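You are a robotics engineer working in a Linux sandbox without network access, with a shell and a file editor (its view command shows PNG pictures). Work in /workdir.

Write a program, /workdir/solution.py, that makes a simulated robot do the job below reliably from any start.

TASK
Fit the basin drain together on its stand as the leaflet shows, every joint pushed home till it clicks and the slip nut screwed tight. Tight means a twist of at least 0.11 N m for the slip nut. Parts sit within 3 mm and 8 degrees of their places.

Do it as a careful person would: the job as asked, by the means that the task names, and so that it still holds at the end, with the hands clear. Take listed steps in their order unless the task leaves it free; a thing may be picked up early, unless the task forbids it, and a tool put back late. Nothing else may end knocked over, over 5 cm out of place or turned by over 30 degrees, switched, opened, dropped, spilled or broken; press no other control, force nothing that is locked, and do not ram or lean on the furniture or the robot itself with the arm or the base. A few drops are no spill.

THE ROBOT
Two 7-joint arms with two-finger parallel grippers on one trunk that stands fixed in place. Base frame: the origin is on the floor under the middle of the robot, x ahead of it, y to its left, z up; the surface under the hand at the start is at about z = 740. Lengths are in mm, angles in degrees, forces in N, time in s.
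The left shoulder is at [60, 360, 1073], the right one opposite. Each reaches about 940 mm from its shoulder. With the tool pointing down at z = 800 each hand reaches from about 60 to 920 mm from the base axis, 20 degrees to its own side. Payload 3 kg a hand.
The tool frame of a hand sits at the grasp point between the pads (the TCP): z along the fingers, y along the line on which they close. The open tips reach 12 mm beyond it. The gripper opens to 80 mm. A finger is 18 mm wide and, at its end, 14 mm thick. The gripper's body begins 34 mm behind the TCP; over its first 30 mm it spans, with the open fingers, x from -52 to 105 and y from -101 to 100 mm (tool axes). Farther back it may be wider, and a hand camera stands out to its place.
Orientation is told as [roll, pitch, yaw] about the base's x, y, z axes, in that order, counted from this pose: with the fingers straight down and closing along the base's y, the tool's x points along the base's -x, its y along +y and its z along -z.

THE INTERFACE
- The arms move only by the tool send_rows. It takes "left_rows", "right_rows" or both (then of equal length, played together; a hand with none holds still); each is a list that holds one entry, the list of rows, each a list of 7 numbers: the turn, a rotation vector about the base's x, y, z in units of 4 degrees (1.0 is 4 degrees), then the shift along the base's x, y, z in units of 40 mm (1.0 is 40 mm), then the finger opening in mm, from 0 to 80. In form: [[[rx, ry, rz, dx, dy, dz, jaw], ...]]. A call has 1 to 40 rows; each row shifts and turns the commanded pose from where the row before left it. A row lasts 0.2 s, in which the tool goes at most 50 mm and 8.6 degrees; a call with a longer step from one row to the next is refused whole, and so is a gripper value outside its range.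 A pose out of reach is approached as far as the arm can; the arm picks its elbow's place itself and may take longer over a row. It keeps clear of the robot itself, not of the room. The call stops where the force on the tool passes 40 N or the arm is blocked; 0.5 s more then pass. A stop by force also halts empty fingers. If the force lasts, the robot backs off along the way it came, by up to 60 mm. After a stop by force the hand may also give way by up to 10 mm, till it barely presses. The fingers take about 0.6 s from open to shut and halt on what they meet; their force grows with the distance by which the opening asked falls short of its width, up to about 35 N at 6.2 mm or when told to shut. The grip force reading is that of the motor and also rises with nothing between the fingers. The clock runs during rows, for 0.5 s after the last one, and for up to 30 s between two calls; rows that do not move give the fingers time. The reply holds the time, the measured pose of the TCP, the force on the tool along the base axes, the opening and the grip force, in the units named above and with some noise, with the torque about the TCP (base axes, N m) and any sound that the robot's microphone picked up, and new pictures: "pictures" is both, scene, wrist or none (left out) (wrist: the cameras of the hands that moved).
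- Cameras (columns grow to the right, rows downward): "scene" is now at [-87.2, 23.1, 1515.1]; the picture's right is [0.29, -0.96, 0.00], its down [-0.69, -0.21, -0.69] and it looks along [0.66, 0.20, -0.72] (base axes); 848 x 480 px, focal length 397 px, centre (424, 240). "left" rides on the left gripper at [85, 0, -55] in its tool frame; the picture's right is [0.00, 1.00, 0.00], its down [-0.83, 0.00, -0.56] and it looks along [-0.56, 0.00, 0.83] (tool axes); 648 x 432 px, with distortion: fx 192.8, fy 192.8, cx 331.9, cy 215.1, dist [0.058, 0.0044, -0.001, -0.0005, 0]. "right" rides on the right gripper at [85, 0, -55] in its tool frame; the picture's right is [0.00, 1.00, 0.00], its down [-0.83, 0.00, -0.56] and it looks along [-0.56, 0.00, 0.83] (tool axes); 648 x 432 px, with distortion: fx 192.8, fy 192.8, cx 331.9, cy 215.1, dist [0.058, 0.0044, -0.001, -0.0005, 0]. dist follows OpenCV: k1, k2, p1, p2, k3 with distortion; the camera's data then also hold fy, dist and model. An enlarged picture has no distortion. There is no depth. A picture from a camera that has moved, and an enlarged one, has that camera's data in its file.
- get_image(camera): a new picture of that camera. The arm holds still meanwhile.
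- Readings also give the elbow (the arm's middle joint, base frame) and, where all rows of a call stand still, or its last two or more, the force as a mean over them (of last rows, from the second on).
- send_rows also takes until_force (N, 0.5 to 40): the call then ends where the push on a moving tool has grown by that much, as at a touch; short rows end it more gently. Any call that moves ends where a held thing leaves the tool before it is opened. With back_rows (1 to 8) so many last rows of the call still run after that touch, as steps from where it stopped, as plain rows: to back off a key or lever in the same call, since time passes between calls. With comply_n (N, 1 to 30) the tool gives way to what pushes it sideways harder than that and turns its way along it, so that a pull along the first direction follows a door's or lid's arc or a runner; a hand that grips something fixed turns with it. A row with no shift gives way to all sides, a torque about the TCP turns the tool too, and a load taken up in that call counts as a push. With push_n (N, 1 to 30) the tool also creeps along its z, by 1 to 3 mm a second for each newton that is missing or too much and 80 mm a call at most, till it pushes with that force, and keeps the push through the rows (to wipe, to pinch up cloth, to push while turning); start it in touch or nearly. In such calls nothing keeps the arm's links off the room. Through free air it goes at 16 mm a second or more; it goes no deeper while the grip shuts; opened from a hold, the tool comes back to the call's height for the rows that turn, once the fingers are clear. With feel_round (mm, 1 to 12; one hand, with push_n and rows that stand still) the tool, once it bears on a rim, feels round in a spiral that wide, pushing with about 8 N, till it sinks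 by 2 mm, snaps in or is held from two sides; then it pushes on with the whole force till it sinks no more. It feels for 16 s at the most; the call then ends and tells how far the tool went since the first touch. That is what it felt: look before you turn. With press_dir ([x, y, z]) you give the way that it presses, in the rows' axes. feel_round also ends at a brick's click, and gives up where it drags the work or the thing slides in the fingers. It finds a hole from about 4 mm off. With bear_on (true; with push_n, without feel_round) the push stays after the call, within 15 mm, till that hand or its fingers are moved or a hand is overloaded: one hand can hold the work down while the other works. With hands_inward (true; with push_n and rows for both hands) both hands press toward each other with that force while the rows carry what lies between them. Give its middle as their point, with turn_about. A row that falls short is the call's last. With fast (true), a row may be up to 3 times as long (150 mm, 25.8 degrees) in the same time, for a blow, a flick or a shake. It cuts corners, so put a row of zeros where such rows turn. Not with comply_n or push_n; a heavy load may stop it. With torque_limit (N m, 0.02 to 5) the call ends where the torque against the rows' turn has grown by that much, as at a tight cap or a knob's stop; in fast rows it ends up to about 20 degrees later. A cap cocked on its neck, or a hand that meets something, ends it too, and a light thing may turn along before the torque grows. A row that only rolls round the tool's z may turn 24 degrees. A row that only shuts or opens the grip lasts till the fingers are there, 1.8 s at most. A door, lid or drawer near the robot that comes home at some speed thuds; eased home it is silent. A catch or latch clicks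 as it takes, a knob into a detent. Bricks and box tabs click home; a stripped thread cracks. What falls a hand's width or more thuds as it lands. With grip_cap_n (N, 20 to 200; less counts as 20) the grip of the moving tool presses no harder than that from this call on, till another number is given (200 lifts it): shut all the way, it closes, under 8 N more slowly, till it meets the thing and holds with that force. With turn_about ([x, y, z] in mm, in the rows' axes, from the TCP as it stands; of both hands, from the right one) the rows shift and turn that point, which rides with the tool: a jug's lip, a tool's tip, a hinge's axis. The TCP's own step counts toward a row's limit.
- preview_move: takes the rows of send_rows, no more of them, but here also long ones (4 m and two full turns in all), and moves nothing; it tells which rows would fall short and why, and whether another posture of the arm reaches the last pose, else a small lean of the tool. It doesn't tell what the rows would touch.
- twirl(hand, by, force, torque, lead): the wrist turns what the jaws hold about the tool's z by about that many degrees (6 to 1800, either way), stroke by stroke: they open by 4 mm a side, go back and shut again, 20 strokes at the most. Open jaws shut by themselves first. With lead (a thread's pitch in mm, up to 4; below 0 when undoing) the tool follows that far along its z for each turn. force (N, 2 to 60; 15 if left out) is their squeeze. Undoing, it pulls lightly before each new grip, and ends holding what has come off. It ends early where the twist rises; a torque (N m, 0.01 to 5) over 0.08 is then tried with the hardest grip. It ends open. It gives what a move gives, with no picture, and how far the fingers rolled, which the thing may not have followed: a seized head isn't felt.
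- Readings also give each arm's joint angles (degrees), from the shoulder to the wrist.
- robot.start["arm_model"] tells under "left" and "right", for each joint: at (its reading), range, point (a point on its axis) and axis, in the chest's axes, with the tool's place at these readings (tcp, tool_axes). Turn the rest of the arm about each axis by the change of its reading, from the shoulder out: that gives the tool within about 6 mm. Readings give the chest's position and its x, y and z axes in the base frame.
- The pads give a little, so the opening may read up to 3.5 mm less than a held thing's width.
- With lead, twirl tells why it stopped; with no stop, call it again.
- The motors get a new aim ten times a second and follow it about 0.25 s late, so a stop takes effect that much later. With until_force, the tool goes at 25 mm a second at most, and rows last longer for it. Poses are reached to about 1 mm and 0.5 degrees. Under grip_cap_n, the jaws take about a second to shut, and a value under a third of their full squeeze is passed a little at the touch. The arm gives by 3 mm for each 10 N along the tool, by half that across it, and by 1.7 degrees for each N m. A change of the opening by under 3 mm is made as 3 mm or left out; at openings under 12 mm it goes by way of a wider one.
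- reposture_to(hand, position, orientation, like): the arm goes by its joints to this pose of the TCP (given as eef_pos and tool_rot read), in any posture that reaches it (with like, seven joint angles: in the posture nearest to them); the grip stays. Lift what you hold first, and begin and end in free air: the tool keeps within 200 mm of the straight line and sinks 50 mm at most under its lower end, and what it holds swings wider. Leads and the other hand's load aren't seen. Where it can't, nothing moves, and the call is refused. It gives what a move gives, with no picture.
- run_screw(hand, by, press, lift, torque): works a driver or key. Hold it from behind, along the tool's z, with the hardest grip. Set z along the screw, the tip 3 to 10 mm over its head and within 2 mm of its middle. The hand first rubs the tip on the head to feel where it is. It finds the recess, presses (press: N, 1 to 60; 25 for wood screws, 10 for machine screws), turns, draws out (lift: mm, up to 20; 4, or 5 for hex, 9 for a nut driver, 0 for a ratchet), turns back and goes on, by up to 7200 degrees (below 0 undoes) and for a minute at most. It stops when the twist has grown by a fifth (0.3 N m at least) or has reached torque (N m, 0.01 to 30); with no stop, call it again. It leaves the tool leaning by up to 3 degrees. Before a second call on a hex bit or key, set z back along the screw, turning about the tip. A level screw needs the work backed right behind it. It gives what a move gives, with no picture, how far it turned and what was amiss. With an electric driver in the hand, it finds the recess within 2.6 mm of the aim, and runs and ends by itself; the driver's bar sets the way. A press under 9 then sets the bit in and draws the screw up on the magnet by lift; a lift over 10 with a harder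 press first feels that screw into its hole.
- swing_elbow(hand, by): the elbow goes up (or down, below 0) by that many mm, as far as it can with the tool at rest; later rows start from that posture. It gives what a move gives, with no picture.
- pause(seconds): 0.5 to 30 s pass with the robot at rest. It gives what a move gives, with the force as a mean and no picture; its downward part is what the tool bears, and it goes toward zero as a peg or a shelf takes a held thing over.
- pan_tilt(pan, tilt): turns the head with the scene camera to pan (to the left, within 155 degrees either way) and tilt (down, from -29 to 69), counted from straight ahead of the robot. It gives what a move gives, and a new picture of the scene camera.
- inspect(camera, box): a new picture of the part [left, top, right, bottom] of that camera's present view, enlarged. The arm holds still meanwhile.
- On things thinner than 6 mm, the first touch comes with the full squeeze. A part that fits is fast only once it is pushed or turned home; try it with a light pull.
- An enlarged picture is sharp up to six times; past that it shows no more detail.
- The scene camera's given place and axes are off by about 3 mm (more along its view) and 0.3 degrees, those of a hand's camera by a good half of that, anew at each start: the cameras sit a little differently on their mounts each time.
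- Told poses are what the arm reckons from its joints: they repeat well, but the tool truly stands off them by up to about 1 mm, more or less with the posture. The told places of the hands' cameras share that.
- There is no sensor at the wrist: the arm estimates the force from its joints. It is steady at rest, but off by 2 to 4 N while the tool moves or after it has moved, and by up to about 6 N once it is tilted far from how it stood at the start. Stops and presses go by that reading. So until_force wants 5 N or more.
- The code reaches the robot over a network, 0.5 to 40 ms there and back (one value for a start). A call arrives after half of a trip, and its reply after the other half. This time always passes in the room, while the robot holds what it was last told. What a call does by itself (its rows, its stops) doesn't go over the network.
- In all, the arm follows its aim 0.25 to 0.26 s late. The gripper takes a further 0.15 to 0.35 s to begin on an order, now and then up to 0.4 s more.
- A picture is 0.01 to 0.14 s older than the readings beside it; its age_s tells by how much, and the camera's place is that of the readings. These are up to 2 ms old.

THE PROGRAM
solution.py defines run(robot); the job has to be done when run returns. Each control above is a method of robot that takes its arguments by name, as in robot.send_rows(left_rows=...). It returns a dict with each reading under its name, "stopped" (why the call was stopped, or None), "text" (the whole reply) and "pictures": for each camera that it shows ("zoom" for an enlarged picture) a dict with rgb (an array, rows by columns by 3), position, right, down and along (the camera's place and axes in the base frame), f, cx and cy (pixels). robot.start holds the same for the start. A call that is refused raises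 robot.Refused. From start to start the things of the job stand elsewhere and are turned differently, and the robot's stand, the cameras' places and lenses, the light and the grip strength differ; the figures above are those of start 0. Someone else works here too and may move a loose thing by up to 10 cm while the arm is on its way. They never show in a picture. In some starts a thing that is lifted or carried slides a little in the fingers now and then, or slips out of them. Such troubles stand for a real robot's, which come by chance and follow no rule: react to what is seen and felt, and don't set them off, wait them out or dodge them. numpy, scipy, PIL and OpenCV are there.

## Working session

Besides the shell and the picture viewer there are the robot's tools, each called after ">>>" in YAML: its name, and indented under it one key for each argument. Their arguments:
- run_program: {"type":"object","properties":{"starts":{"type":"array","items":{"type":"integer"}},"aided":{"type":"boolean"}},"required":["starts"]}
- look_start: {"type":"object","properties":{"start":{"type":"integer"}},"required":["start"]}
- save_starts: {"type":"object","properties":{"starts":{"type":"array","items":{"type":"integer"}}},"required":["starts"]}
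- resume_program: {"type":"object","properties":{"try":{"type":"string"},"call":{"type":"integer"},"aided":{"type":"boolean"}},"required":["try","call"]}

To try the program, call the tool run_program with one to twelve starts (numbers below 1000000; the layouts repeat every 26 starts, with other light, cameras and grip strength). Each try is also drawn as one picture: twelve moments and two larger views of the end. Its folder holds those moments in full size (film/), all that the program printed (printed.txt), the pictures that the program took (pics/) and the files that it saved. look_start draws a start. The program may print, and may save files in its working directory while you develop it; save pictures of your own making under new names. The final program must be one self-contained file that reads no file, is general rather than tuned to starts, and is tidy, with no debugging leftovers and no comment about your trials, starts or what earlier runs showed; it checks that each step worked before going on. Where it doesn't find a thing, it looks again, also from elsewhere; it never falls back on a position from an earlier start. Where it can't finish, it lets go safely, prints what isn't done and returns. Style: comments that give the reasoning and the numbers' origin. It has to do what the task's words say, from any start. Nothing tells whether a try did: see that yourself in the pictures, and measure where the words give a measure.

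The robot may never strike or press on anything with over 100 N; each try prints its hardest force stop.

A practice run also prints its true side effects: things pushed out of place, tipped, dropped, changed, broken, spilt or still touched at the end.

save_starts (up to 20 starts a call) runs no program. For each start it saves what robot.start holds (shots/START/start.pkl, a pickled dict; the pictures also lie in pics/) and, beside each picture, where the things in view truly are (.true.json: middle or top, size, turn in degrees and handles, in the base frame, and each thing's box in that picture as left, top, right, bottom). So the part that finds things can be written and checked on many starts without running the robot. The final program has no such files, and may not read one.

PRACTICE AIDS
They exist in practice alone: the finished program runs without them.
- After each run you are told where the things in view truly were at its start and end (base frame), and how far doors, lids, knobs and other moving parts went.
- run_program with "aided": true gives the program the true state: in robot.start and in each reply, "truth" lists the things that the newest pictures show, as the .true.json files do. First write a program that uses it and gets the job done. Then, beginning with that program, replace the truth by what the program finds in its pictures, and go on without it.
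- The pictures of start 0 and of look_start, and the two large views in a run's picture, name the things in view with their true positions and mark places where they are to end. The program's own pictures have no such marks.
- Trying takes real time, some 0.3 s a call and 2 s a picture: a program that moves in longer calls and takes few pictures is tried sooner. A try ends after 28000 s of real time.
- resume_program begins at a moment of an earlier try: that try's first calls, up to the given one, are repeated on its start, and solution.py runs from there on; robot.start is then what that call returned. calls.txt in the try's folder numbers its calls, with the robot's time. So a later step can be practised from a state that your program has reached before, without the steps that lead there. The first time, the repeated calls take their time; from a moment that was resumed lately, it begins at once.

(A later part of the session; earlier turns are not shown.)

```bash
cd /workdir; sed -n 1191,1600p solution.py
```

```text
        return self.load is not None and self.load.hand == hand

    def carried(self):
        """The pose of the part that is being carried."""
        return self.tool(self.load.hand) @ self.load.hold

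    def hand_balls(self, hand):
        return np.vstack([hand_balls(self.width(hand))] + ([self.load.balls()] if self.carries(hand) else []))

    def balls(self, hand, Q=None):
        """The arm, its hand and its load as balls, as they stand or in each of the postures Q."""
        tools, links = self.arms[hand].balls(self.joints(hand)[None] if Q is None else Q)
        return np.concatenate([links, balls_at(tools, self.hand_balls(hand))], 1)

    def call(self, control, **arguments):
        try:
            reply = getattr(self.robot, control)(**arguments)
        except self.robot.Refused as refusal:
            raise Trouble(f'{control} was refused: {refusal}') from None
        self.now.update(reply)
        self.heard += ''.join(line for line in reply['text'].splitlines() if line.startswith('heard'))
        if self.load and self.width(self.load.hand) < self.load.width - 12:
            self.load = None
            raise Trouble('the part slipped out of the fingers')
        return reply

    def rows(self, hand, count, turn_by=np.zeros(3), shift_by=np.zeros(3), **options):
        row = [*map(float, turn_by / 4 / count), *map(float, shift_by / 40 / count), float(self.jaws[hand])]
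        return self.call('send_rows', **{hand + '_rows': [[row] * count]}, pictures='none', **options)

    def move(self, hand, T, pace=20.0, spin=6.0, about=np.zeros(3), **options):
        """Straight to the pose T, by pace mm or spin degrees a row; tells why the move was stopped, if it was.

        about: the point of the tool frame that goes straight while the tool turns.
        """
        tool = self.tool(hand)
        shift_by, turn_by = gap(tool @ shift(about), T @ shift(about))
        count = int(np.clip(np.ceil(max(norm(shift_by) / pace, norm(turn_by) / spin)), 1, 40))
        if about.any():
            options['turn_about'] = (tool[:3, :3] @ about).tolist()
        return self.rows(hand, count, turn_by, shift_by, **options)['stopped']

    def aim(self, hand, T, within=0.6, tries=2):
        """Takes out what is left after a move, which ends up to 1 mm and 0.5 degrees off; a degree counts as 2 mm."""
        for _ in range(tries):
            shift_by, turn_by = gap(self.tool(hand), T)
            if max(norm(shift_by), 2 * norm(turn_by)) > within:
                self.move(hand, T)

    def set_jaws(self, hand, opening):
        if opening > 0 and self.carries(hand):
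            self.load = None
        if opening != self.jaws[hand]:
            self.jaws[hand] = opening
            self.rows(hand, 1)

    def grip(self, hand, width):
        self.set_jaws(hand, 0)
        if not -5 < self.width(hand) - width < 2:  # the pads give by up to 3.5 mm
            raise Trouble('the fingers did not close on the part')

    def press(self, hand, way, force, count, **options):
        """An arm that presses down also thrusts outward, by 0.3 of the force; leaning the way inward by 0.15 takes that out."""
        outward = unit((self.tool(hand)[:3, 3] - self.arms[hand].points[0]) * [1, 1, 0])
        self.rows(hand, count, push_n=force, press_dir=unit(way + 0.15 * way[2] * outward).tolist(), **options)

    def swing(self, hand, q):
        """To the posture q, in pieces short enough for the arm to go straight in its joints."""
        start = self.joints(hand)
        change = np.abs(q - start)
        pieces = 1 + int(max(change[:6].max() / 50, change[6] / 120))
        for posture in np.linspace(start, q, pieces + 1)[1:] if change.max() > 3.5 else ():
            T = self.arms[hand].chain(posture[None])[0][0]
            R = T[:3, :3] @ TOOL_DOWN
            angles = [heading(R[2, :0:-1]), -float(np.degrees(np.arcsin(np.clip(R[2, 0], -1, 1)))), heading(R[:, 0])]
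            reply = self.call('reposture_to', hand=hand, position=T[:3, 3].tolist(), orientation=angles, like=posture.tolist())
            if reply['stopped']:
                self.bumped(hand)

    def bumped(self, hand):
        """Something is there that the cameras missed: for the rest of the step, that slant of the tool is shunned."""
        self.arms[hand].whim += self.tool(hand)[:3, :3]
        raise Trouble(f'the {hand} arm met something on its way')

    def enlarge(self, camera, low, high):
        """The enlarged picture of what lies between two directions (right, down; per unit of depth)."""
        lens = self.lenses[camera]
        size = lens['rgb'].shape[1::-1]
        low, high = (np.clip(np.array([lens['cx'], lens['cy']]) + lens['f'] * np.array(d), 0, size) for d in (low, high))
        if (high - low).min() < 20:
            raise Trouble('the camera does not see that place')
        return self.call('inspect', camera=camera, box=[int(c) for c in (*low, *high)])['pictures']['zoom']

    def look(self, hand, P, margin):
        """A view of the hand's camera that holds the points P with margin mm round them."""
        q = place(inv(self.tool(hand) @ self.mounts[hand]), P)
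        depth = np.maximum(q[:, 2:], 30)
        picture = self.enlarge(hand, ((q[:, :2] - margin) / depth).min(0), ((q[:, :2] + margin) / depth).max(0))
        view = View([picture], hand_shape(self.width(hand) + 1).at(self.tool(hand)))
        view.eye += self.tool(hand)[:3, :3] @ self.offsets.get(hand, np.zeros(3))
        return view

    def see_fingers(self, hand):
        """The hand's camera sits up to 5 mm off its told place; the open fingers show by how much."""
        tool, shape = self.tool(hand), finger_edges(self.width(hand))
        view = View([self.enlarge(hand, (-0.77, 0.05), (0.77, 0.62))])
        slides = np.mgrid[-8:9:2.0, -6:7:2.0, -8:9:2.0].reshape(3, -1).T @ tool[:3, :3].T
        scores = view.along_creases(view.creases(tool[:3, 3]), *view.outline(shape.at(tool), Shape()), slides)
        likely = slides[np.argsort(-scores)[:40]]
        fits = [settle(view, shape, moved(tool, slide), (9, 9, 9, 0.01, 0.01, 0.01), Shape(), 2.0) for slide in likely]
        T, edges = max(fits, key=lambda result: result[1])
        if edges > 0.65:
            self.offsets[hand] = -(inv(tool) @ T)[:3, 3]

    def overview(self):
        """The work area from the head, in two enlarged halves: about 0.9 mm a pixel."""
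        if norm(np.subtract(self.now['head pan, tilt'], (0, 42))) > 1:
            self.lenses['scene'] = self.call('pan_tilt', pan=0, tilt=42)['pictures']['scene']
        return View([self.enlarge('scene', (left, -0.18), (left + 0.665, 0.196)) for left in (-0.82, -0.34)])


# -------------------------------------------------------------------------------------- workplace

# Merits: what counts as a glimpse of a part, as enough to show that it is still there, and as leaving no doubt.
# The wood's edges can pass for a part up to 0.5, and the chrome tailpiece, which mirrors the wood, hardly gets more.
FOUND, SURE, PLAIN = 0.38, 0.5, 0.65
WORK_AREA = (480, -320, 1150, 830)  # of the bench, as (x, y, x, y)
LOOKOUTS = (('left', 230), ('left', 540), ('right', -90))  # each hand sees a strip of it 440 mm wide
# The surest first: what is found is left out of the picture when the next is sought.
SEARCH_ORDER = ('medium pipe', 'long pipe', 'short pipe', 'cap', 'trap', 'stand', 'tee', 'adapter', 'leaflet',
                'slip nut', 'tailpiece')


class Workplace(Body):
    """Knows what stands where, and moves the arms round it."""

    def __init__(self, robot):
        super().__init__(robot)
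        self.parts = dict(PARTS)  # the stand's entry grows by what is fitted
        self.at = {}              # the poses of the stand, the leaflet and the loose parts
        self.fitted = {}          # the fitted parts' poses in the stand's frame
        self.lost = set()         # what the hands' cameras have to seek, as the head is not sure of it or was wrong about it
        self.rough = set()        # what only the head has seen: its camera is off by up to 25 mm on the bench
        self.bias = np.zeros(3)   # that error, as far as the hands' cameras have shown it
        self.slack = 0.0          # how much of the room wanted the present plan gives up
        self.wall = self.front = None  # the y of the wall on the left, and the x from which on the bench is known to be

    def attach(self, name, seat):
        """Takes down where a part sits on the stand; None, that it doesn't."""
        self.fitted = {part: T for part, T in {**self.fitted, name: seat}.items() if T is not None}
        self.parts['stand'] = make_stand(self.assembly())

    def assembly(self, *but):
        return sum((PARTS[name].shape.at(T) for name, T in self.fitted.items() if name not in but), Shape())

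    def shapes(self, *but):
        return [self.parts[name].shape.at(T) for name, T in self.at.items() if name not in but]

    def others(self, *but):
        return sum(self.shapes(*but), Shape())

    def room(self, hand, *but, also=(), slack=0.0):
        clutter = Shape().box([450, -900, BENCH_Z], [1200, -330, BENCH_Z + 100])  # somebody else's things lie there
        things = [*self.shapes(*but), *also, clutter, Balls(self.balls(other(hand))[0])]
        return Room(things, self.wall or np.inf, self.slack + slack)

    def travel(self, hand, q):
        route = find_route(self.arms[hand], self.room(hand), self.joints(hand), q, self.hand_balls(hand))
        if route is None:
            raise Trouble('no free way for the arm')
        for posture in route:
            self.swing(hand, posture)

    def park(self, hand, spot=None):
        """Takes the arm out of the head's view; but a load stays low over the bench, in case it should slip."""
        T = self.tool(hand)
        if self.wall is None and T[1, 3] > 600:  # it may start between two studs of the wall: straight out of there first
            self.move(hand, moved(T, (600 - T[1, 3]) * EY))
        if not self.carries(hand):
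            return self.travel(hand, self.arms[hand].solve(pose(TOOL_DOWN, spot or PARKED[hand])[None])[0][0])
        side = self.wall - 190 if hand == 'left' else -210
        tools = np.array([pose(R, (self.front + x, side, z)) for R in (T[:3, :3], TOOL_DOWN)
                          for x in (120, 170) for z in range(860, 1100, 40)])
        costs, postures = rate(self.arms[hand], self.room(hand, slack=-15), [(tools, self.hand_balls(hand))])
        if np.isfinite(costs).any():
            self.travel(hand, postures[(costs + tools[:, 2, 3] / 100).argmin()])

    def seek(self, view, name, area):
        if name != 'leaflet':  # only that stands beyond the hands' reach
            area = (*area[:2], min(area[2], 1000), area[3])
        return search(view, self.parts[name], self.others(name), area)

    def survey(self):
        """Parks the arms and finds every thing afresh, as somebody may have moved it; with a load, only the stand."""
        for hand in HANDS:
            self.park(hand)
            if hand not in self.offsets and self.jaws[hand] == 80:
                self.see_fingers(hand)
        view = self.overview()
        view.eye += self.bias
        settled = {*self.fitted, *{'leaflet'} & set(self.at)}  # later on, the drain hides too much of the leaflet
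        names = ['stand'] if self.load else [name for name in SEARCH_ORDER if name not in settled]
        merits = dict.fromkeys(names, 0.0)
        for name in filter(self.at.__contains__, names):
            seen, merits[name] = confirm(view, self.parts[name], self.at[name], self.others(name), reach=9.0)
            if merits[name] >= SURE and norm(gap(self.at[name], seen)[0]) > 6:
                self.at[name] = seen
                self.rough.add(name)
        for name in names:
            if merits[name] < SURE:
                T, merit = self.seek(view, name, WORK_AREA)
                if merit >= np.clip(merits[name] + 0.1, FOUND, SURE):  # else it may just be hidden where it was
                    self.at[name], merits[name] = T, merit
                    self.rough.add(name)
                self.lost = self.lost | {name} if merits[name] < PLAIN else self.lost - {name}
        if self.wall is None:
            self.wall = wall_line(view, self.others())
        if self.front is None and 'stand' in self.at:
            with contextlib.suppress(Trouble):  # this shows the head's error before a hand comes near to anything
                self.see_stand('left', PARTS['stand'].shape.skin())
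        self.look_out(merits)
        self.need('stand', 'leaflet')
        self.front = self.front or self.others().skin()[:, 0].min()

    def look_out(self, merits):
        """The hands' cameras seek what the head is not sure of, first where it is thought to be."""
        hunches = {name: place(self.at[name], PARTS[name].middle[None])[0] for name in self.lost & set(self.at)}
        for hand, y in sorted(LOOKOUTS, key=lambda strip: min((abs(strip[1] - p[1]) for p in hunches.values()), default=0)):
            missing = [name for name in merits if name in self.lost]
            if missing and not self.carries(hand):
                self.park(hand, (600, y, 1120))
                area = (WORK_AREA[0], y - 220, WORK_AREA[2], y + 220)
                view = self.look(hand, np.array([[x, side, BENCH_Z] for x in (520, 950) for side in area[1::2]]), 30)
                for name in missing:
                    T, merit = self.seek(view, name, area)
                    if merit >= FOUND and norm(place(T, PARTS[name].middle[None])[0] - hunches.get(name, np.inf)) < 25:
                        merit += 0.2  # two views hardly err alike
                    if merit >= max(merits[name] + 0.05, FOUND):
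                        self.at[name], merits[name] = T, merit
                        self.rough.discard(name)
                    if merits[name] >= PLAIN:
                        self.lost.discard(name)
                self.park(hand)

    def need(self, *names):
        for name in names:
            if name not in self.at:
                raise Trouble(f'the {name} is nowhere to be seen')

    def note(self, name, T):
        """Takes down a pose seen by a hand.  What the head got wrong here, it got wrong for the neighbours too."""
        error = gap(self.at[name], T)[0] * [1, 1, 0]
        if name in self.rough and norm(error) < (15 if self.bias.any() else 45):  # more than that, and it was moved
            self.bias += error
            self.wall += error[1]
            for neighbour in self.rough:
                self.at[neighbour] = moved(self.at[neighbour], error)
        self.rough.discard(name)
        self.lost.discard(name)
        self.at[name] = T

    def see_part(self, hand, name):
        """Refines the pose of a part on the bench with the hand's camera."""
        part, was = PARTS[name], self.at[name]
        x, y, _ = place(was, part.middle[None])[0]
        view = self.look(hand, place(was, part.skin), 22)
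        T, merit = search(view, part, self.others(name), (x - 25, y - 25, x + 26, y + 26), expected=was)
        if merit < FOUND:
            del self.at[name]
            self.lost.add(name)
            raise Trouble(f'the {name} is not where it was')
        self.note(name, part.nearest(T, was))

    def see_stand(self, hand, near, margin=50, turned=1.0):
        """Refines the stand's pose with the hand's camera, by what lies round the points near (in its frame).

        turned: by how many degrees its heading may be off.
        """
        T = self.at['stand']
        T = shift([*T[:2, 3], BENCH_Z]) @ turn(EZ, heading(T[:3, 0]))
        view = self.look(hand, place(T, near), margin)
        others = self.others('stand') + (self.load.part.shape.at(self.carried()) if self.load else Shape())
        shape, pivot = self.parts['stand'].shape, place(T, near).mean(0)
        height = 0.25 if hand in self.offsets else 2.0  # it stands on the bench: what is in doubt is the camera's height

        def fit(guess):
            return settle(view, shape, guess, (10, 10, height, 0.1, 0.1, turned), others, 7.0, pivot=pivot)

        slides = np.mgrid[-36:37:3.0, -36:37:3.0, 0:1].reshape(3, -1).T
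        P, across = view.outline(shape.at(T), others)
        slide = slides[view.along_creases(view.creases(pivot), P, across, slides).argmax()] if len(P) else slides[0]
        still, slid = fit(T), fit(moved(T, slide))
        T, edges = slid if slid[1] > still[1] + 0.03 else still
        if edges < 0.4:
            raise Trouble('the stand is not where it was')
        self.note('stand', T)
        return view

    def see_joint(self, hand, name):
        """Where the part has to go, going by what it is fitted onto: the parts sit up to 2 degrees askew in each other."""
        joint = JOINTS[name]
        if name == 'tee':  # it stays as it is turned, and half a degree is 2 mm at the trap's far end
            self.see_stand(hand, PARTS['stand'].shape.skin(), 10)
        view = self.see_stand(hand, place(joint.seat, PARTS[name].skin), turned=0.01 if name == 'tee' else 1.0)
        stand = self.at['stand']
        if joint.onto == 'stand':
            return stand @ joint.seat
        mouth, was = place(stand, joint.mouth(PARTS[name])[None]), stand @ self.fitted[joint.onto]
        others = self.others('stand') + self.assembly(joint.onto).at(stand) + PARTS[name].shape.at(self.carried())
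        T = settle(view, PARTS[joint.onto].shape, was, (1.2, 1.2, 1.2, 2, 2, 2), others, 3.0, pivot=mouth[0])[0]
        way, tilt = stand[:3, :3] @ joint.way, gap(was, T)[1]
        tilt -= way * (tilt @ way)
        # The joint's play takes up the first degree, so that the errors don't add up along the drain.
        seat = turn(unit(tilt), max(norm(tilt) - 1, 0), mouth[0]) @ stand @ joint.seat
        return moved(seat, (place(T @ inv(was), mouth) - mouth)[0])

    def see_hold(self):
        """Refines the load's pose in the hand, and tells whether it was seen to sit much as reckoned.

        Between flat pads a part can slide and swivel, but hardly move across them.
        """
        load, tool = self.load, self.tool(self.load.hand)
        view = self.look(load.hand, place(self.carried(), load.part.skin), 15)

        def in_sight(hold):
            return view.outline(load.part.shape.at(tool @ hold), Shape())

        def on_pads(holds):
            """The pads' corners are 13 mm from their middle; the tee and the trap can't slide far."""
            pads = place(inv(holds), PADS[None])[..., 0, :]
            if load.part.is_round:
                return norm(pads[..., :2], axis=-1) < 13
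            return norm(pads - place(inv(load.hold), PADS[None]), axis=-1) < 30

        def fit(hold, reach, play=(5, 2, 5, 1.5, 6, 3)):
            """Far from the old hold it has to fit better; and it gains nothing by showing little of the part."""
            T, edges = settle(view, load.part.shape, tool @ hold, play, Shape(), reach, tool[:3, :3], tool[:3, 3])
            hold = inv(tool) @ T
            edges *= on_pads(hold).all() * min(len(in_sight(hold)[0]) / (0.8 * len(in_sight(load.hold)[0]) + 1), 1)
            across = place(hold @ inv(load.hold), PADS[None])[0, 1]
            return edges - 0.002 * norm(gap(load.hold, hold)[1]) - 0.02 * abs(across), edges, hold

        def best(fits):
            return max(fits, key=lambda result: result[0])

        creases, guesses = view.creases(tool[:3, 3]), []
        grid = np.mgrid[-45:46:3.0, 0:1, -45:46:3.0].reshape(3, -1).T
        for angle in range(-60, 61, 4):
            hold = turn(EY, angle, PADS) @ load.hold
            P, across = in_sight(hold)
            slides = grid[on_pads(moved(np.tile(hold, (len(grid), 1, 1)), grid))]
            if len(P):
                thinned = np.diff(np.floor(np.cumsum(view.shares(P)) / 1.5), prepend=-1) > 0
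                scores = view.along_creases(creases, P[thinned], across[thinned], slides @ tool[:3, :3].T)
                guesses.append((scores.max() * np.sqrt(thinned.sum()), moved(hold, slides[scores.argmax()])))
        guesses.sort(key=lambda guess: -guess[0])
        shifted = best(fit(hold, 6) for hold in [load.hold] + [hold for _, hold in guesses[:6]])
        for _ in range(3):  # a rim may have been taken for its neighbour: nearer, farther or swivelled may fit better
            hold, sight = shifted[2], unit(place(shifted[2], load.part.middle[None])[0] - HAND_CAMERA)
            better = best(fit(moved(turn(EY, angle, hold[:3, 3]) @ hold, by * sight), 3)
                          for angle, by in ((-4, 0), (4, 0), (0, -5), (0, 5)))
            if better[0] < shifted[0] + 0.005:
                break
            shifted = better
        still = fit(load.hold, 3, (2, 2, 2, 1, 1, 1))
        _, edges, hold = shifted if shifted[0] > still[0] + 0.04 else still
        if edges < 0.4:
            return False
        shift_by, turn_by = gap(load.hold, hold)
        load.hold = load.part.nearest(hold, load.hold)
        return norm(shift_by) < 3 and norm(turn_by) < 2


# -------------------------------------------------------------------------------------------- job

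class Job(Workplace):
    def __init__(self, robot):
        super().__init__(robot)
        self.retreats = {}  # for a hand that is in among things, the pose from which it came
        self.cleared = set()  # the parts that have been moved out of the way
        self.drawn = np.zeros(3)  # how far the stand has been drawn from its place

    def approach(self, hand, T, back=HOVER - 15):
        """From the hover to a pose next to things: slowly, so that a touch ends the move gently."""
        self.move(hand, backed(T, back))
        self.retreats[hand] = self.tool(hand)
        if self.move(hand, T, until_force=14):
            self.bumped(hand)
        self.aim(hand, T, 1.0)

    def let_go(self, hand):
        self.set_jaws(hand, min(80.0, self.width(hand) + 16))
        self.move(hand, backed(self.tool(hand), BACK_OFF))
        self.retreats.pop(hand, None)

    def back_away(self):
        """Brings the hands out from among things; a carried part stays in its hand."""
        for hand in sorted(self.retreats, reverse=True):
            if not self.carries(hand) and self.jaws[hand] == 0 and self.width(hand) > 10:
                self.set_jaws(hand, min(80.0, self.width(hand) + 16))
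            self.move(hand, self.retreats.pop(hand), pace=8)

    # ---- taking a part

    def stand_slides(self, by, *but):
        """Whether the stand has room to be drawn that far."""
        feet = place(self.at['stand'], np.mgrid[-70:276:23, -65:66:26, 15:16].reshape(3, -1).T)
        swept = np.vstack([feet + share * by for share in np.linspace(1, 0, int(norm(by) / 35), endpoint=False)])
        return self.others('stand', *but).distance(swept).min() > 8 and swept[:, 0].min() > self.front - 20
```

```bash
cd /workdir; sed -n 1601,2032p solution.py
```

```text
    def stand_places(self, name):
        """Where the stand may be for this joint, with a cost.  For a level one it can be drawn toward the right arm."""
        stand = self.at['stand']
        pulls = [(stand @ turn(EZ, angle))[:3, 0] * by for angle in (0, -25, -50) for by in (36, 71, 106) if JOINTS[name].level]
        return [(stand, 0.0)] + [(moved(stand, by), 0.5 + norm(by) / 100) for by in pulls if self.stand_slides(by, name)]

    def rate_fits(self, hand, name, rate_at):
        """For each place of the stand: that place, and what rate_at(arm, room, seat, stations) says with its cost added."""
        joint = JOINTS[name]
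        if joint.level and hand == 'left':  # it has to hold the stand
            return
        for stand, extra in self.stand_places(name):
            room = self.room(hand, name, 'stand', also=[self.parts['stand'].shape.at(stand)], slack=SLACK if self.load else 0.0)
            stations = functools.partial(fit_stations, way=stand[:3, :3] @ joint.way, depth=joint.depth)
            costs, *rest = rate_at(self.arms[hand], room, stand @ joint.seat, stations)
            yield stand, costs + extra, *rest

    def fit_costs(self, hand, name):
        """What it costs that hand to fit the part, for each kind of grasp."""
        grasps = grasps_of(name)

        def rate_at(arm, room, seat, stations):
            return rate_grasps(arm, room, grasps, seat[None], stations)

        tables = [costs[0] for _, costs, _ in self.rate_fits(hand, name, rate_at)]
        return grasps.by_kind(np.min([np.full(len(grasps.poses), np.inf), *tables], axis=0))

    def plan(self, name, to_fit=True, drag=False):
        """Where nothing can be done with all the room wanted, some of that is given up."""
        free = np.zeros(grasps_of(name).kinds.max() + 1)
        for self.slack in (0.0, SLACK):
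            costs = {hand: self.fit_costs(hand, name) if to_fit else free for hand in HANDS}
            if any(np.isfinite(costs[hand]).any() for hand in HANDS):
                rooms = {hand: self.room(hand, name) for hand in HANDS}
                plan = (plan_drag if drag else plan_pick)(self.arms, rooms, name, self.at[name], costs, self.front)
                if plan:
                    return plan
        return None

    def make_way(self, name):
        """Where no grasp serves: moves a loose part, the stand or the part itself; the least bother first."""
        if not (self.clear_away(name) or self.stand_aside(name) or self.drag(name)
                or self.clear_away(name, drag=True) or self.stand_aside(name, drag=True)):
            raise Trouble(f'no way to take the {name}')
        self.survey()

    def clear_away(self, name, drag=False):
        """If the loose parts are what keeps the hands from this one, puts the nearest elsewhere; tells whether it did."""
        loose = {part: self.at.pop(part) for part in list(self.at) if part in JOINTS and part != name}
        helps = self.plan(name, drag=drag)
        self.at.update(loose)
        if helps:
            ends = place(np.array([self.at[name], self.at['stand'] @ JOINTS[name].seat]), PARTS[name].middle[None])[:, 0]
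            for part in sorted(loose, key=lambda part: PARTS[part].shape.at(loose[part]).distance(ends).min()):
                if part not in self.cleared and self.plan(part, to_fit=False):
                    self.cleared.add(part)
                    self.take(part, to_fit=False)
                    self.put_down()
                    return True
        return False

    def drag(self, name):
        """Draws the part with the fingertips to where it is better placed; False if that can't be done."""
        plan = self.plan(name, drag=True)
        if plan is None:
            return False
        hand, hold, pull, posture = plan
        self.set_jaws(hand, ASTRIDE)
        self.travel(hand, posture)
        self.see_part(hand, name)
        self.approach(hand, moved(self.at[name] @ hold, 20 * EZ), HOVER - 30)
        self.move(hand, moved(self.at[name] @ hold, -8 * EZ), pace=2, until_force=5)
        self.rows(hand, 2, shift_by=-2 * EZ)  # some 10 N; held at that height, the arm can't sink if the tips slide off
        self.rows(hand, 40, shift_by=pull)
        self.retreats[hand] = moved(self.tool(hand), 45 * EZ)
        self.at[name] = moved(self.at[name], pull)
        self.back_away()
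        return True

    def stand_aside(self, name, drag=False):
        """The drain may keep the arm from a part that fell behind it: draws the stand nearer if that helps."""
        stand = self.at['stand']
        for by in np.array([[-80, 0, 0], [-140, 0, 0], [-110, 110, 0], [-110, -110, 0], [-30, 170, 0]]):
            if 'tee' in self.fitted and self.stand_slides(by):
                self.at['stand'] = moved(stand, by)
                helps = self.plan(name, drag=drag)
                self.at['stand'] = stand
                if helps:
                    self.slide_stand(by)
                    return True
        return False

    def take(self, name, to_fit=True):
        """Picks the part up.  Where that grasp doesn't serve to fit it, gives the poses to put it down in."""
        grasps = grasps_of(name)
        for _ in range(6):
            self.need(name)
            plan = self.plan(name, to_fit)
            if plan is None:
                self.make_way(name)
                continue
            hand, index, posture, places = plan
            width = grasps.widths[index]
            self.park(other(hand))
            self.set_jaws(hand, open_for(width))
            self.travel(hand, posture)
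            self.see_part(hand, name)
            tool = self.at[name] @ grasps.poses[index]
            shift_by, turn_by = gap(self.tool(hand), backed(tool, HOVER))
            costs = rate(self.arms[hand], self.room(hand, name, slack=SLACK), pick_stations(tool[None], width))[0]
            if norm(shift_by) < 25 and norm(turn_by) < 12 and np.isfinite(costs[0]):
                break
        else:
            raise Trouble(f'no settled way to take the {name}')
        self.approach(hand, tool)
        self.grip(hand, width)
        self.load = Load(hand, name, inv(self.tool(hand)) @ self.at.pop(name), width)
        del self.retreats[hand]
        self.move(hand, moved(self.tool(hand), 40 * EZ), pace=10)
        self.see_hold()
        return places

    def put_down(self, places=None):
        """Sets the load down in the first of the poses that the arm manages well, or wherever there is room."""
        load, hand = self.load, self.load.hand
        room = self.room(hand, slack=SLACK)
        anywhere = places is None
        if anywhere:
            places = np.concatenate(list(spare_places(room, load.part, self.front)))
        alike = grasps_of(load.name).alike
        tools = (places[:, None] @ alike).reshape(-1, 4, 4) @ inv(load.hold)
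        path = pick_stations(moved(tools, (8 if anywhere else 2) * EZ), load.width)[::-1]
        costs, postures = rate(self.arms[hand], room, path)
        costs += np.repeat(np.linspace(0, 1.5, len(places)), len(alike))
        if not np.isfinite(costs).any():
            if anywhere:
                raise Trouble(f'no place to put the {load.name} down')
            return self.put_down()
        goal = tools[costs.argmin()] @ load.hold
        self.travel(hand, postures[costs.argmin()])
        self.see_hold()
        tool = load.part.nearest(goal, self.carried()) @ inv(load.hold)
        if not self.move(hand, moved(tool, 12 * EZ), pace=5, until_force=10):
            self.move(hand, moved(tool, -8 * EZ), pace=2, until_force=5)
        self.at[load.name] = goal
        self.let_go(hand)
        self.park(hand)

    # ---- fitting it

    def steady_stand(self, by, keep_clear=()):
        """The left hand takes the tee, as the stand slides at 5 N, and draws the stand that far."""
        grasps, tee = grasps_of('tee'), self.fitted['tee']
        room = self.room('left', also=[Balls(balls - [*by, -10]) for balls in keep_clear])

        def stations(tools, width):  # where the stand has been drawn to, only the arm's reach and its wrist count
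            wrist = hand_balls(width)[-3:]
            return pick_stations(tools, width)[:3] + [(backed(moved(tools, by), back), wrist) for back in (0, BACK_OFF)]

        costs, postures = rate_grasps(self.arms['left'], room, grasps, (self.at['stand'] @ tee)[None], stations)
        index = (costs[0] + np.abs(grasps.poses[:, 2, 3] - 7.2) / 60).argmin()  # best at the height of the push
        if np.isinf(costs[0, index]):
            raise Trouble('no way to hold the stand')
        self.set_jaws('left', open_for(grasps.widths[index]))
        self.travel('left', postures[0, index])
        self.see_stand('left', place(tee, PARTS['tee'].skin))
        self.approach('left', self.at['stand'] @ tee @ grasps.poses[index])
        self.grip('left', grasps.widths[index])
        self.draw_stand(by)

    def draw_stand(self, by):
        """Slides the stand, which the left hand holds."""
        if norm(by) > 20:
            was = self.tool('left')
            self.move('left', moved(was, by), pace=5, until_force=20)
            by = gap(was, self.tool('left'))[0] * [1, 1, 0]
            self.at['stand'], self.retreats['left'] = moved(self.at['stand'], by), moved(self.retreats['left'], by)
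            self.drawn += by

    def slide_stand(self, by):
        if norm(by) > 20:
            self.steady_stand(by)
            self.let_go('left')

    def vantage(self, tool, posture):
        """A posture near the tool's pose from which its camera sees the joint past the load and the fingers."""
        load, hand = self.load, self.load.hand
        stand = self.parts['stand'].shape.at(self.at['stand'])
        seated = load.part.shape.at(self.at['stand'] @ JOINTS[load.name].seat)
        steps = np.array([tool[:3, :3] @ [0, side, -back] + up * EZ
                          for back in (0, 70, 140) for side in (0, -60, 60, -110, 110) for up in (25, 60)])
        tools = moved(np.tile(tool, (len(steps), 1, 1)), steps)
        postures, free = self.arms[hand].solve(tools, posture)
        room = self.room(hand)
        free &= room.clearance(self.arms[hand].balls(postures)[1]) > 0
        for share in (0.25, 0.5, 0.75, 1.0):  # the way from there to the joint is straight
            free &= room.around(moved(tools, (share - 1) * steps), self.hand_balls(hand)) > 8 * share

        def in_sight(i):
            camera = tools[i] @ self.mounts[hand]
            P = stand.outline(camera[:3, 3])[0]
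            P = P[seated.distance(P) < 35]
            q = place(inv(camera), P)
            screen = (hand_shape(load.width) + load.part.shape.at(load.hold)).at(tools[i]) + self.others('stand')
            seen = (np.abs(q[:, :2]) < q[:, 2:] * [1.3, 0.9]).all(1) & ~screen.hides(P, camera[:3, 3])
            return seen.mean() - (norm(steps[i]) + 3 * steps[i] @ self.arms[hand].whim[0]) / 600

        return postures[max(np.flatnonzero(free), key=in_sight, default=0)]

    def bring(self):
        """Carries the load to where its hand sees the joint; False if it can't be fitted as it is held."""
        load, hand = self.load, self.load.hand

        def rate_at(arm, room, seat, stations):
            path = stations(seat @ grasps_of(load.name).alike @ inv(load.hold), load.width)
            return *rate(arm, room, path), np.array([tools for tools, _ in path])

        options = [(costs.min(), stand, postures[costs.argmin()], paths[:, costs.argmin()])
                   for stand, costs, postures, paths in self.rate_fits(hand, load.name, rate_at)]
        cost, stand, posture, path = min(options, key=lambda option: option[0], default=(np.inf, None, None, None))
        if np.isinf(cost):
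            return False
        if JOINTS[load.name].level:
            self.park(hand)
            self.steady_stand(gap(self.at['stand'], stand)[0], self.balls(hand, self.arms[hand].solve(path, posture)[0]))
        self.travel(hand, self.vantage(path[0], posture))
        return True

    def line_up(self, seat, way):
        """Holds the load before its joint; gives the tool's pose at home, and whether the load had shifted in the fingers."""
        load, hand = self.load, self.load.hand
        for looks in range(4):
            home = load.part.nearest(seat, self.carried()) @ inv(load.hold)
            if not self.arms[hand].solve(moved(home, (GIVE - 2 * SLACK) * way)[None], self.joints(hand))[1][0]:
                raise Trouble(f'the joint is out of reach as the {load.name} sits in the fingers')
            self.retreats.setdefault(hand, self.tool(hand))
            if self.move(hand, moved(home, -(JOINTS[load.name].depth + STAND_OFF) * way), pace=12, until_force=20):
                raise Trouble(f'the {load.name} met something on its way')
            self.retreats[hand] = self.tool(hand)
            if self.see_hold():
                return load.part.nearest(seat, self.carried()) @ inv(load.hold), looks > 0
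        raise Trouble(f'the {load.name} does not keep still in the fingers')

    def feel_in(self, seat, way):
        """Feels for the way in by light touches, which drag nothing sideways; gives the tool's pose at home.

        The part may shift in the fingers meanwhile, so it is looked at again after every five
        touches, and when it sticks half way.
        """
        load, hand, depth = self.load, self.load.hand, JOINTS[self.load.name].depth
        across = unit(np.cross(way, seat[:3, 3] - (self.tool(hand) @ self.mounts[hand])[:3, 3]))
        k, stuck = 0, False
        for _ in TOUCHES:
            if k % 5 == 0 or stuck:
                home, shifted = self.line_up(seat, way)
                if shifted:  # then the last touches told nothing
                    k, stuck = k - 3 if k > 5 else 0, False
            load.tried, aim = True, moved(home, TOUCHES[k] @ [np.cross(across, way), across])
            self.move(hand, moved(aim, -(depth + 6) * way), pace=5)
            self.aim(hand, moved(aim, -(depth + 6) * way), 0.8 if k else 0.5)
            self.move(hand, moved(aim, 2 * way), pace=0.8, until_force=6)  # faster, and the lag would add 10 N
            short = gap(self.tool(hand), home)[0] @ way
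            if short < (depth - 5 if stuck else 7):
                return home
            stuck = short < depth - 5
            k += not stuck
        raise Trouble(f'the {load.name} found no way in')

    def click(self, home, way):
        """Pushes till the joint clicks and stays so; tells whether it did."""
        load, hand = self.load, self.load.hand

        def is_fast():
            return self.heard.rfind('snap') > self.heard.rfind('pop')

        for attempt in range(3):
            if attempt:  # let go, the part finds the socket's line; and taken higher, the fingertips can't be what bears
                self.set_jaws(hand, self.width(hand) + 8)
                self.move(hand, moved(self.tool(hand), -2 * way))
                self.grip(hand, load.width)
                self.load, load.hold = load, inv(self.tool(hand)) @ moved(self.tool(hand) @ load.hold, 2 * way)
            for force in (18, 30, 30):  # a joint takes up to 25 N, and friction some more
                if not is_fast():
                    self.press(hand, way, force, 8)
            if attempt and not is_fast():
                self.rows(hand, 4, shift_by=2 * way)  # up to 7 N more
            self.press(hand, way, 5, 8)  # else the arm would spring forward when the fingers open
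            jammed = gap(self.tool(hand), home)[0] @ way > 5 + 2 * attempt  # that far out, it would fall if let go
            if is_fast() or jammed:
                break
        return is_fast()

    def push_home(self):
        load, hand, joint = self.load, self.load.hand, JOINTS[self.load.name]
        self.see_hold()
        seat = self.see_joint(hand, load.name)  # one camera, held one way, sees joint and load: its errors cancel
        way = (seat @ inv(joint.seat))[:3, :3] @ joint.way
        self.heard = ''
        home = self.feel_in(seat, way)

        def short_by():
            return gap(self.tool(hand), home)[0] @ way

        self.retreats[hand] = moved(self.tool(hand), (short_by() - joint.depth - STAND_OFF) * way)
        for _ in range(5) if load.name == 'tee' and 'snap' not in self.heard else ():
            astray = gap(self.tool(hand), home)[1][2]
            if abs(astray) > 0.2:
                self.move(hand, turn(EZ, astray, self.carried()[:3, 3]) @ self.tool(hand))
        if load.name == 'tailpiece':  # it has no click, but a ledge stops it
            self.press(hand, way, 8, 10)
        if not (self.click(home, way) if joint.clicks else load.name == 'slip nut' or abs(short_by()) < 4):
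            raise Trouble(f'the {load.name} did not go home')
        self.attach(load.name, NUT_LOOSE if load.name == 'slip nut' else joint.seat)
        self.let_go(hand)
        if load.name == 'tailpiece':
            self.see_tailpiece(hand)
        if joint.level:
            self.park(hand)
            self.draw_stand(-self.drawn)
            self.let_go('left')

    def see_tailpiece(self, hand):
        """Checks that it stands on the ledge; if it stands higher, it is a loose part again."""
        part, seat = PARTS['tailpiece'], self.at['stand'] @ JOINTS['tailpiece'].seat
        view = self.look(hand, place(seat, part.skin), 20)
        rest = self.assembly('tailpiece').at(self.at['stand'])
        T, edges = settle(view, part.shape, seat, (2, 2, 6, 2, 2, 2), rest, 6.0)
        if edges < 0.45 or T[2, 3] > seat[2, 3] + 5:
            self.attach('tailpiece', None)
            if edges >= 0.45:
                self.at['tailpiece'] = T
            raise Trouble('the tailpiece does not stand in the adapter')

    def fit(self, name):
        if self.load:  # if it did not go in though no shift shows, or again and again, the bench sets it straight
            self.load.failures += 1
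            if self.load.name != name or self.load.failures > 2 or self.load.tried and self.see_hold():
                self.put_down()
        for _ in range(4):
            places = None if self.load else self.take(name)
            if places is None and self.bring():
                return self.push_home()
            self.put_down(places)
        raise Trouble(f'no grasp serves to fit the {name}')

    # ---- screwing the nut down

    def see_nut(self, hand):
        """Refines the stand's pose, and tells how far the nut has gone down the thread."""
        nut = PARTS['slip nut']
        view = self.see_stand(hand, place(NUT_LOOSE, nut.skin), turned=4.0)
        rest = make_stand(self.assembly('slip nut')).shape.at(self.at['stand'])
        guesses = [self.at['stand'] @ NUT_LOOSE @ shift(-down * EZ) for down in (0, NUT_TRAVEL / 2, NUT_TRAVEL)]
        fits = [settle(view, nut.shape, guess, (0.5, 0.5, 5, 0.3, 0.3, 0.1), rest, 4.0) for guess in guesses]
        T, edges = max(fits, key=lambda result: result[1])
        if edges < 0.4:
            raise Trouble('the slip nut is not on its thread')
        self.attach('slip nut', shift([*NUT_LOOSE[:2, 3], (inv(self.at['stand']) @ T)[2, 3]]))
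        return NUT_LOOSE[2, 3] - self.fitted['slip nut'][2, 3]

    def wind(self, hand, first, arc, down):
        """Turns the nut on by some 300 degrees, in strokes from the pose first less down; tells whether it came tight.

        The torque's reading wanders by up to 0.3 N m, so a rise of 0.4 N m is at least the 0.11 asked.
        It counts only where it stops two strokes running at their outset.  They are slow, as the stop
        comes 0.25 s late, and from about 1 N m on the stand turns along.
        """
        axis, stalls, turned = NUT_AHEAD * EZ, 0, 0.0
        self.approach(hand, moved(first, -down * EZ))
        for _ in range(300 // arc + 4):
            self.grip(hand, 54)
            start = self.tool(hand)
            stopped = self.move(hand, turn(EZ, -arc, place(start, axis[None])[0]) @ start, spin=2, about=axis, torque_limit=0.4)
            angle = norm(gap(start, self.tool(hand))[1])
            turned, stalls = turned + angle, stalls + 1 if stopped and angle < 12 else 0
            self.set_jaws(hand, NUT_OPEN)
            self.move(hand, moved(first, -min(down + NUT_PITCH * turned / 360, NUT_TRAVEL) * EZ), about=axis)
            if stalls == 2 or turned > 280 and not stopped:
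                break
        self.back_away()
        return stalls == 2

    def tighten(self):
        def centre():  # high on the nut: the adapter's collar below is just as wide
            return place(self.at['stand'] @ NUT_LOOSE, np.zeros((1, 3)))[0] * [1, 1, 0] + (BENCH_Z + NUT_LOOSE[2, 3] + 14) * EZ

        stand = make_stand(self.assembly('slip nut')).shape.at(self.at['stand'])
        for self.slack in (0.0, SLACK):
            plan = plan_strokes(self.arms, {hand: self.room(hand, 'stand', also=[stand]) for hand in HANDS}, centre())
            if plan:
                break
        else:
            raise Trouble('no way to turn the slip nut')
        hand, first, arc, posture = plan
        was, stalled = centre(), False
        self.travel(hand, posture)
        for _ in range(8):  # the strokes nudge the stand, so it is looked at again and again
            self.set_jaws(hand, 72)
            down = float(np.clip(self.see_nut(hand), 0, NUT_TRAVEL))
            if stalled and down > NUT_TRAVEL - 2.5:
                return
            stalled = self.wind(hand, moved(first, centre() - was), arc, down)
        raise Trouble('the slip nut did not come tight')

    # ---- the whole

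    def persist(self, step, tries=8):
        """Does a step after a fresh look at the bench, again if need be; gives what stands in its way, or None."""
        chance = np.random.default_rng(0)
        for failures in range(tries):
            for arm in self.arms.values():  # one failure may be bad luck; after two, other grasps and views are tried
                arm.whim = arm.whim * (failures > 0) + chance.normal(0, 0.35, (3, 3)) * (failures > 1)
            try:
                self.back_away()
                self.survey()
                return step()
            except Trouble as trouble:
                last = trouble
        return last


def run(robot):
    job = Job(robot)
    steps = [(f'fit the {name}', functools.partial(job.fit, name)) for name in JOINTS]
    steps.insert(list(JOINTS).index('slip nut') + 1, ('tighten the slip nut', job.tighten))
    steps.append(('put the stand back', lambda: job.slide_stand(-job.drawn)))
    for done, (_, step) in enumerate(steps):
        trouble = job.persist(step)
        if trouble:
            print(f'Stopped, as {trouble}.  Not done:', '; '.join(words for words, _ in steps[done:]))
            break
    job.persist(lambda: job.load and job.put_down(), tries=2)
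```

```bash
cd /workdir; cp solution.py dev/final_v1.py; md5sum solution.py
```

```text
d12292a78b867cf73d5a7e56d1432766  solution.py
```

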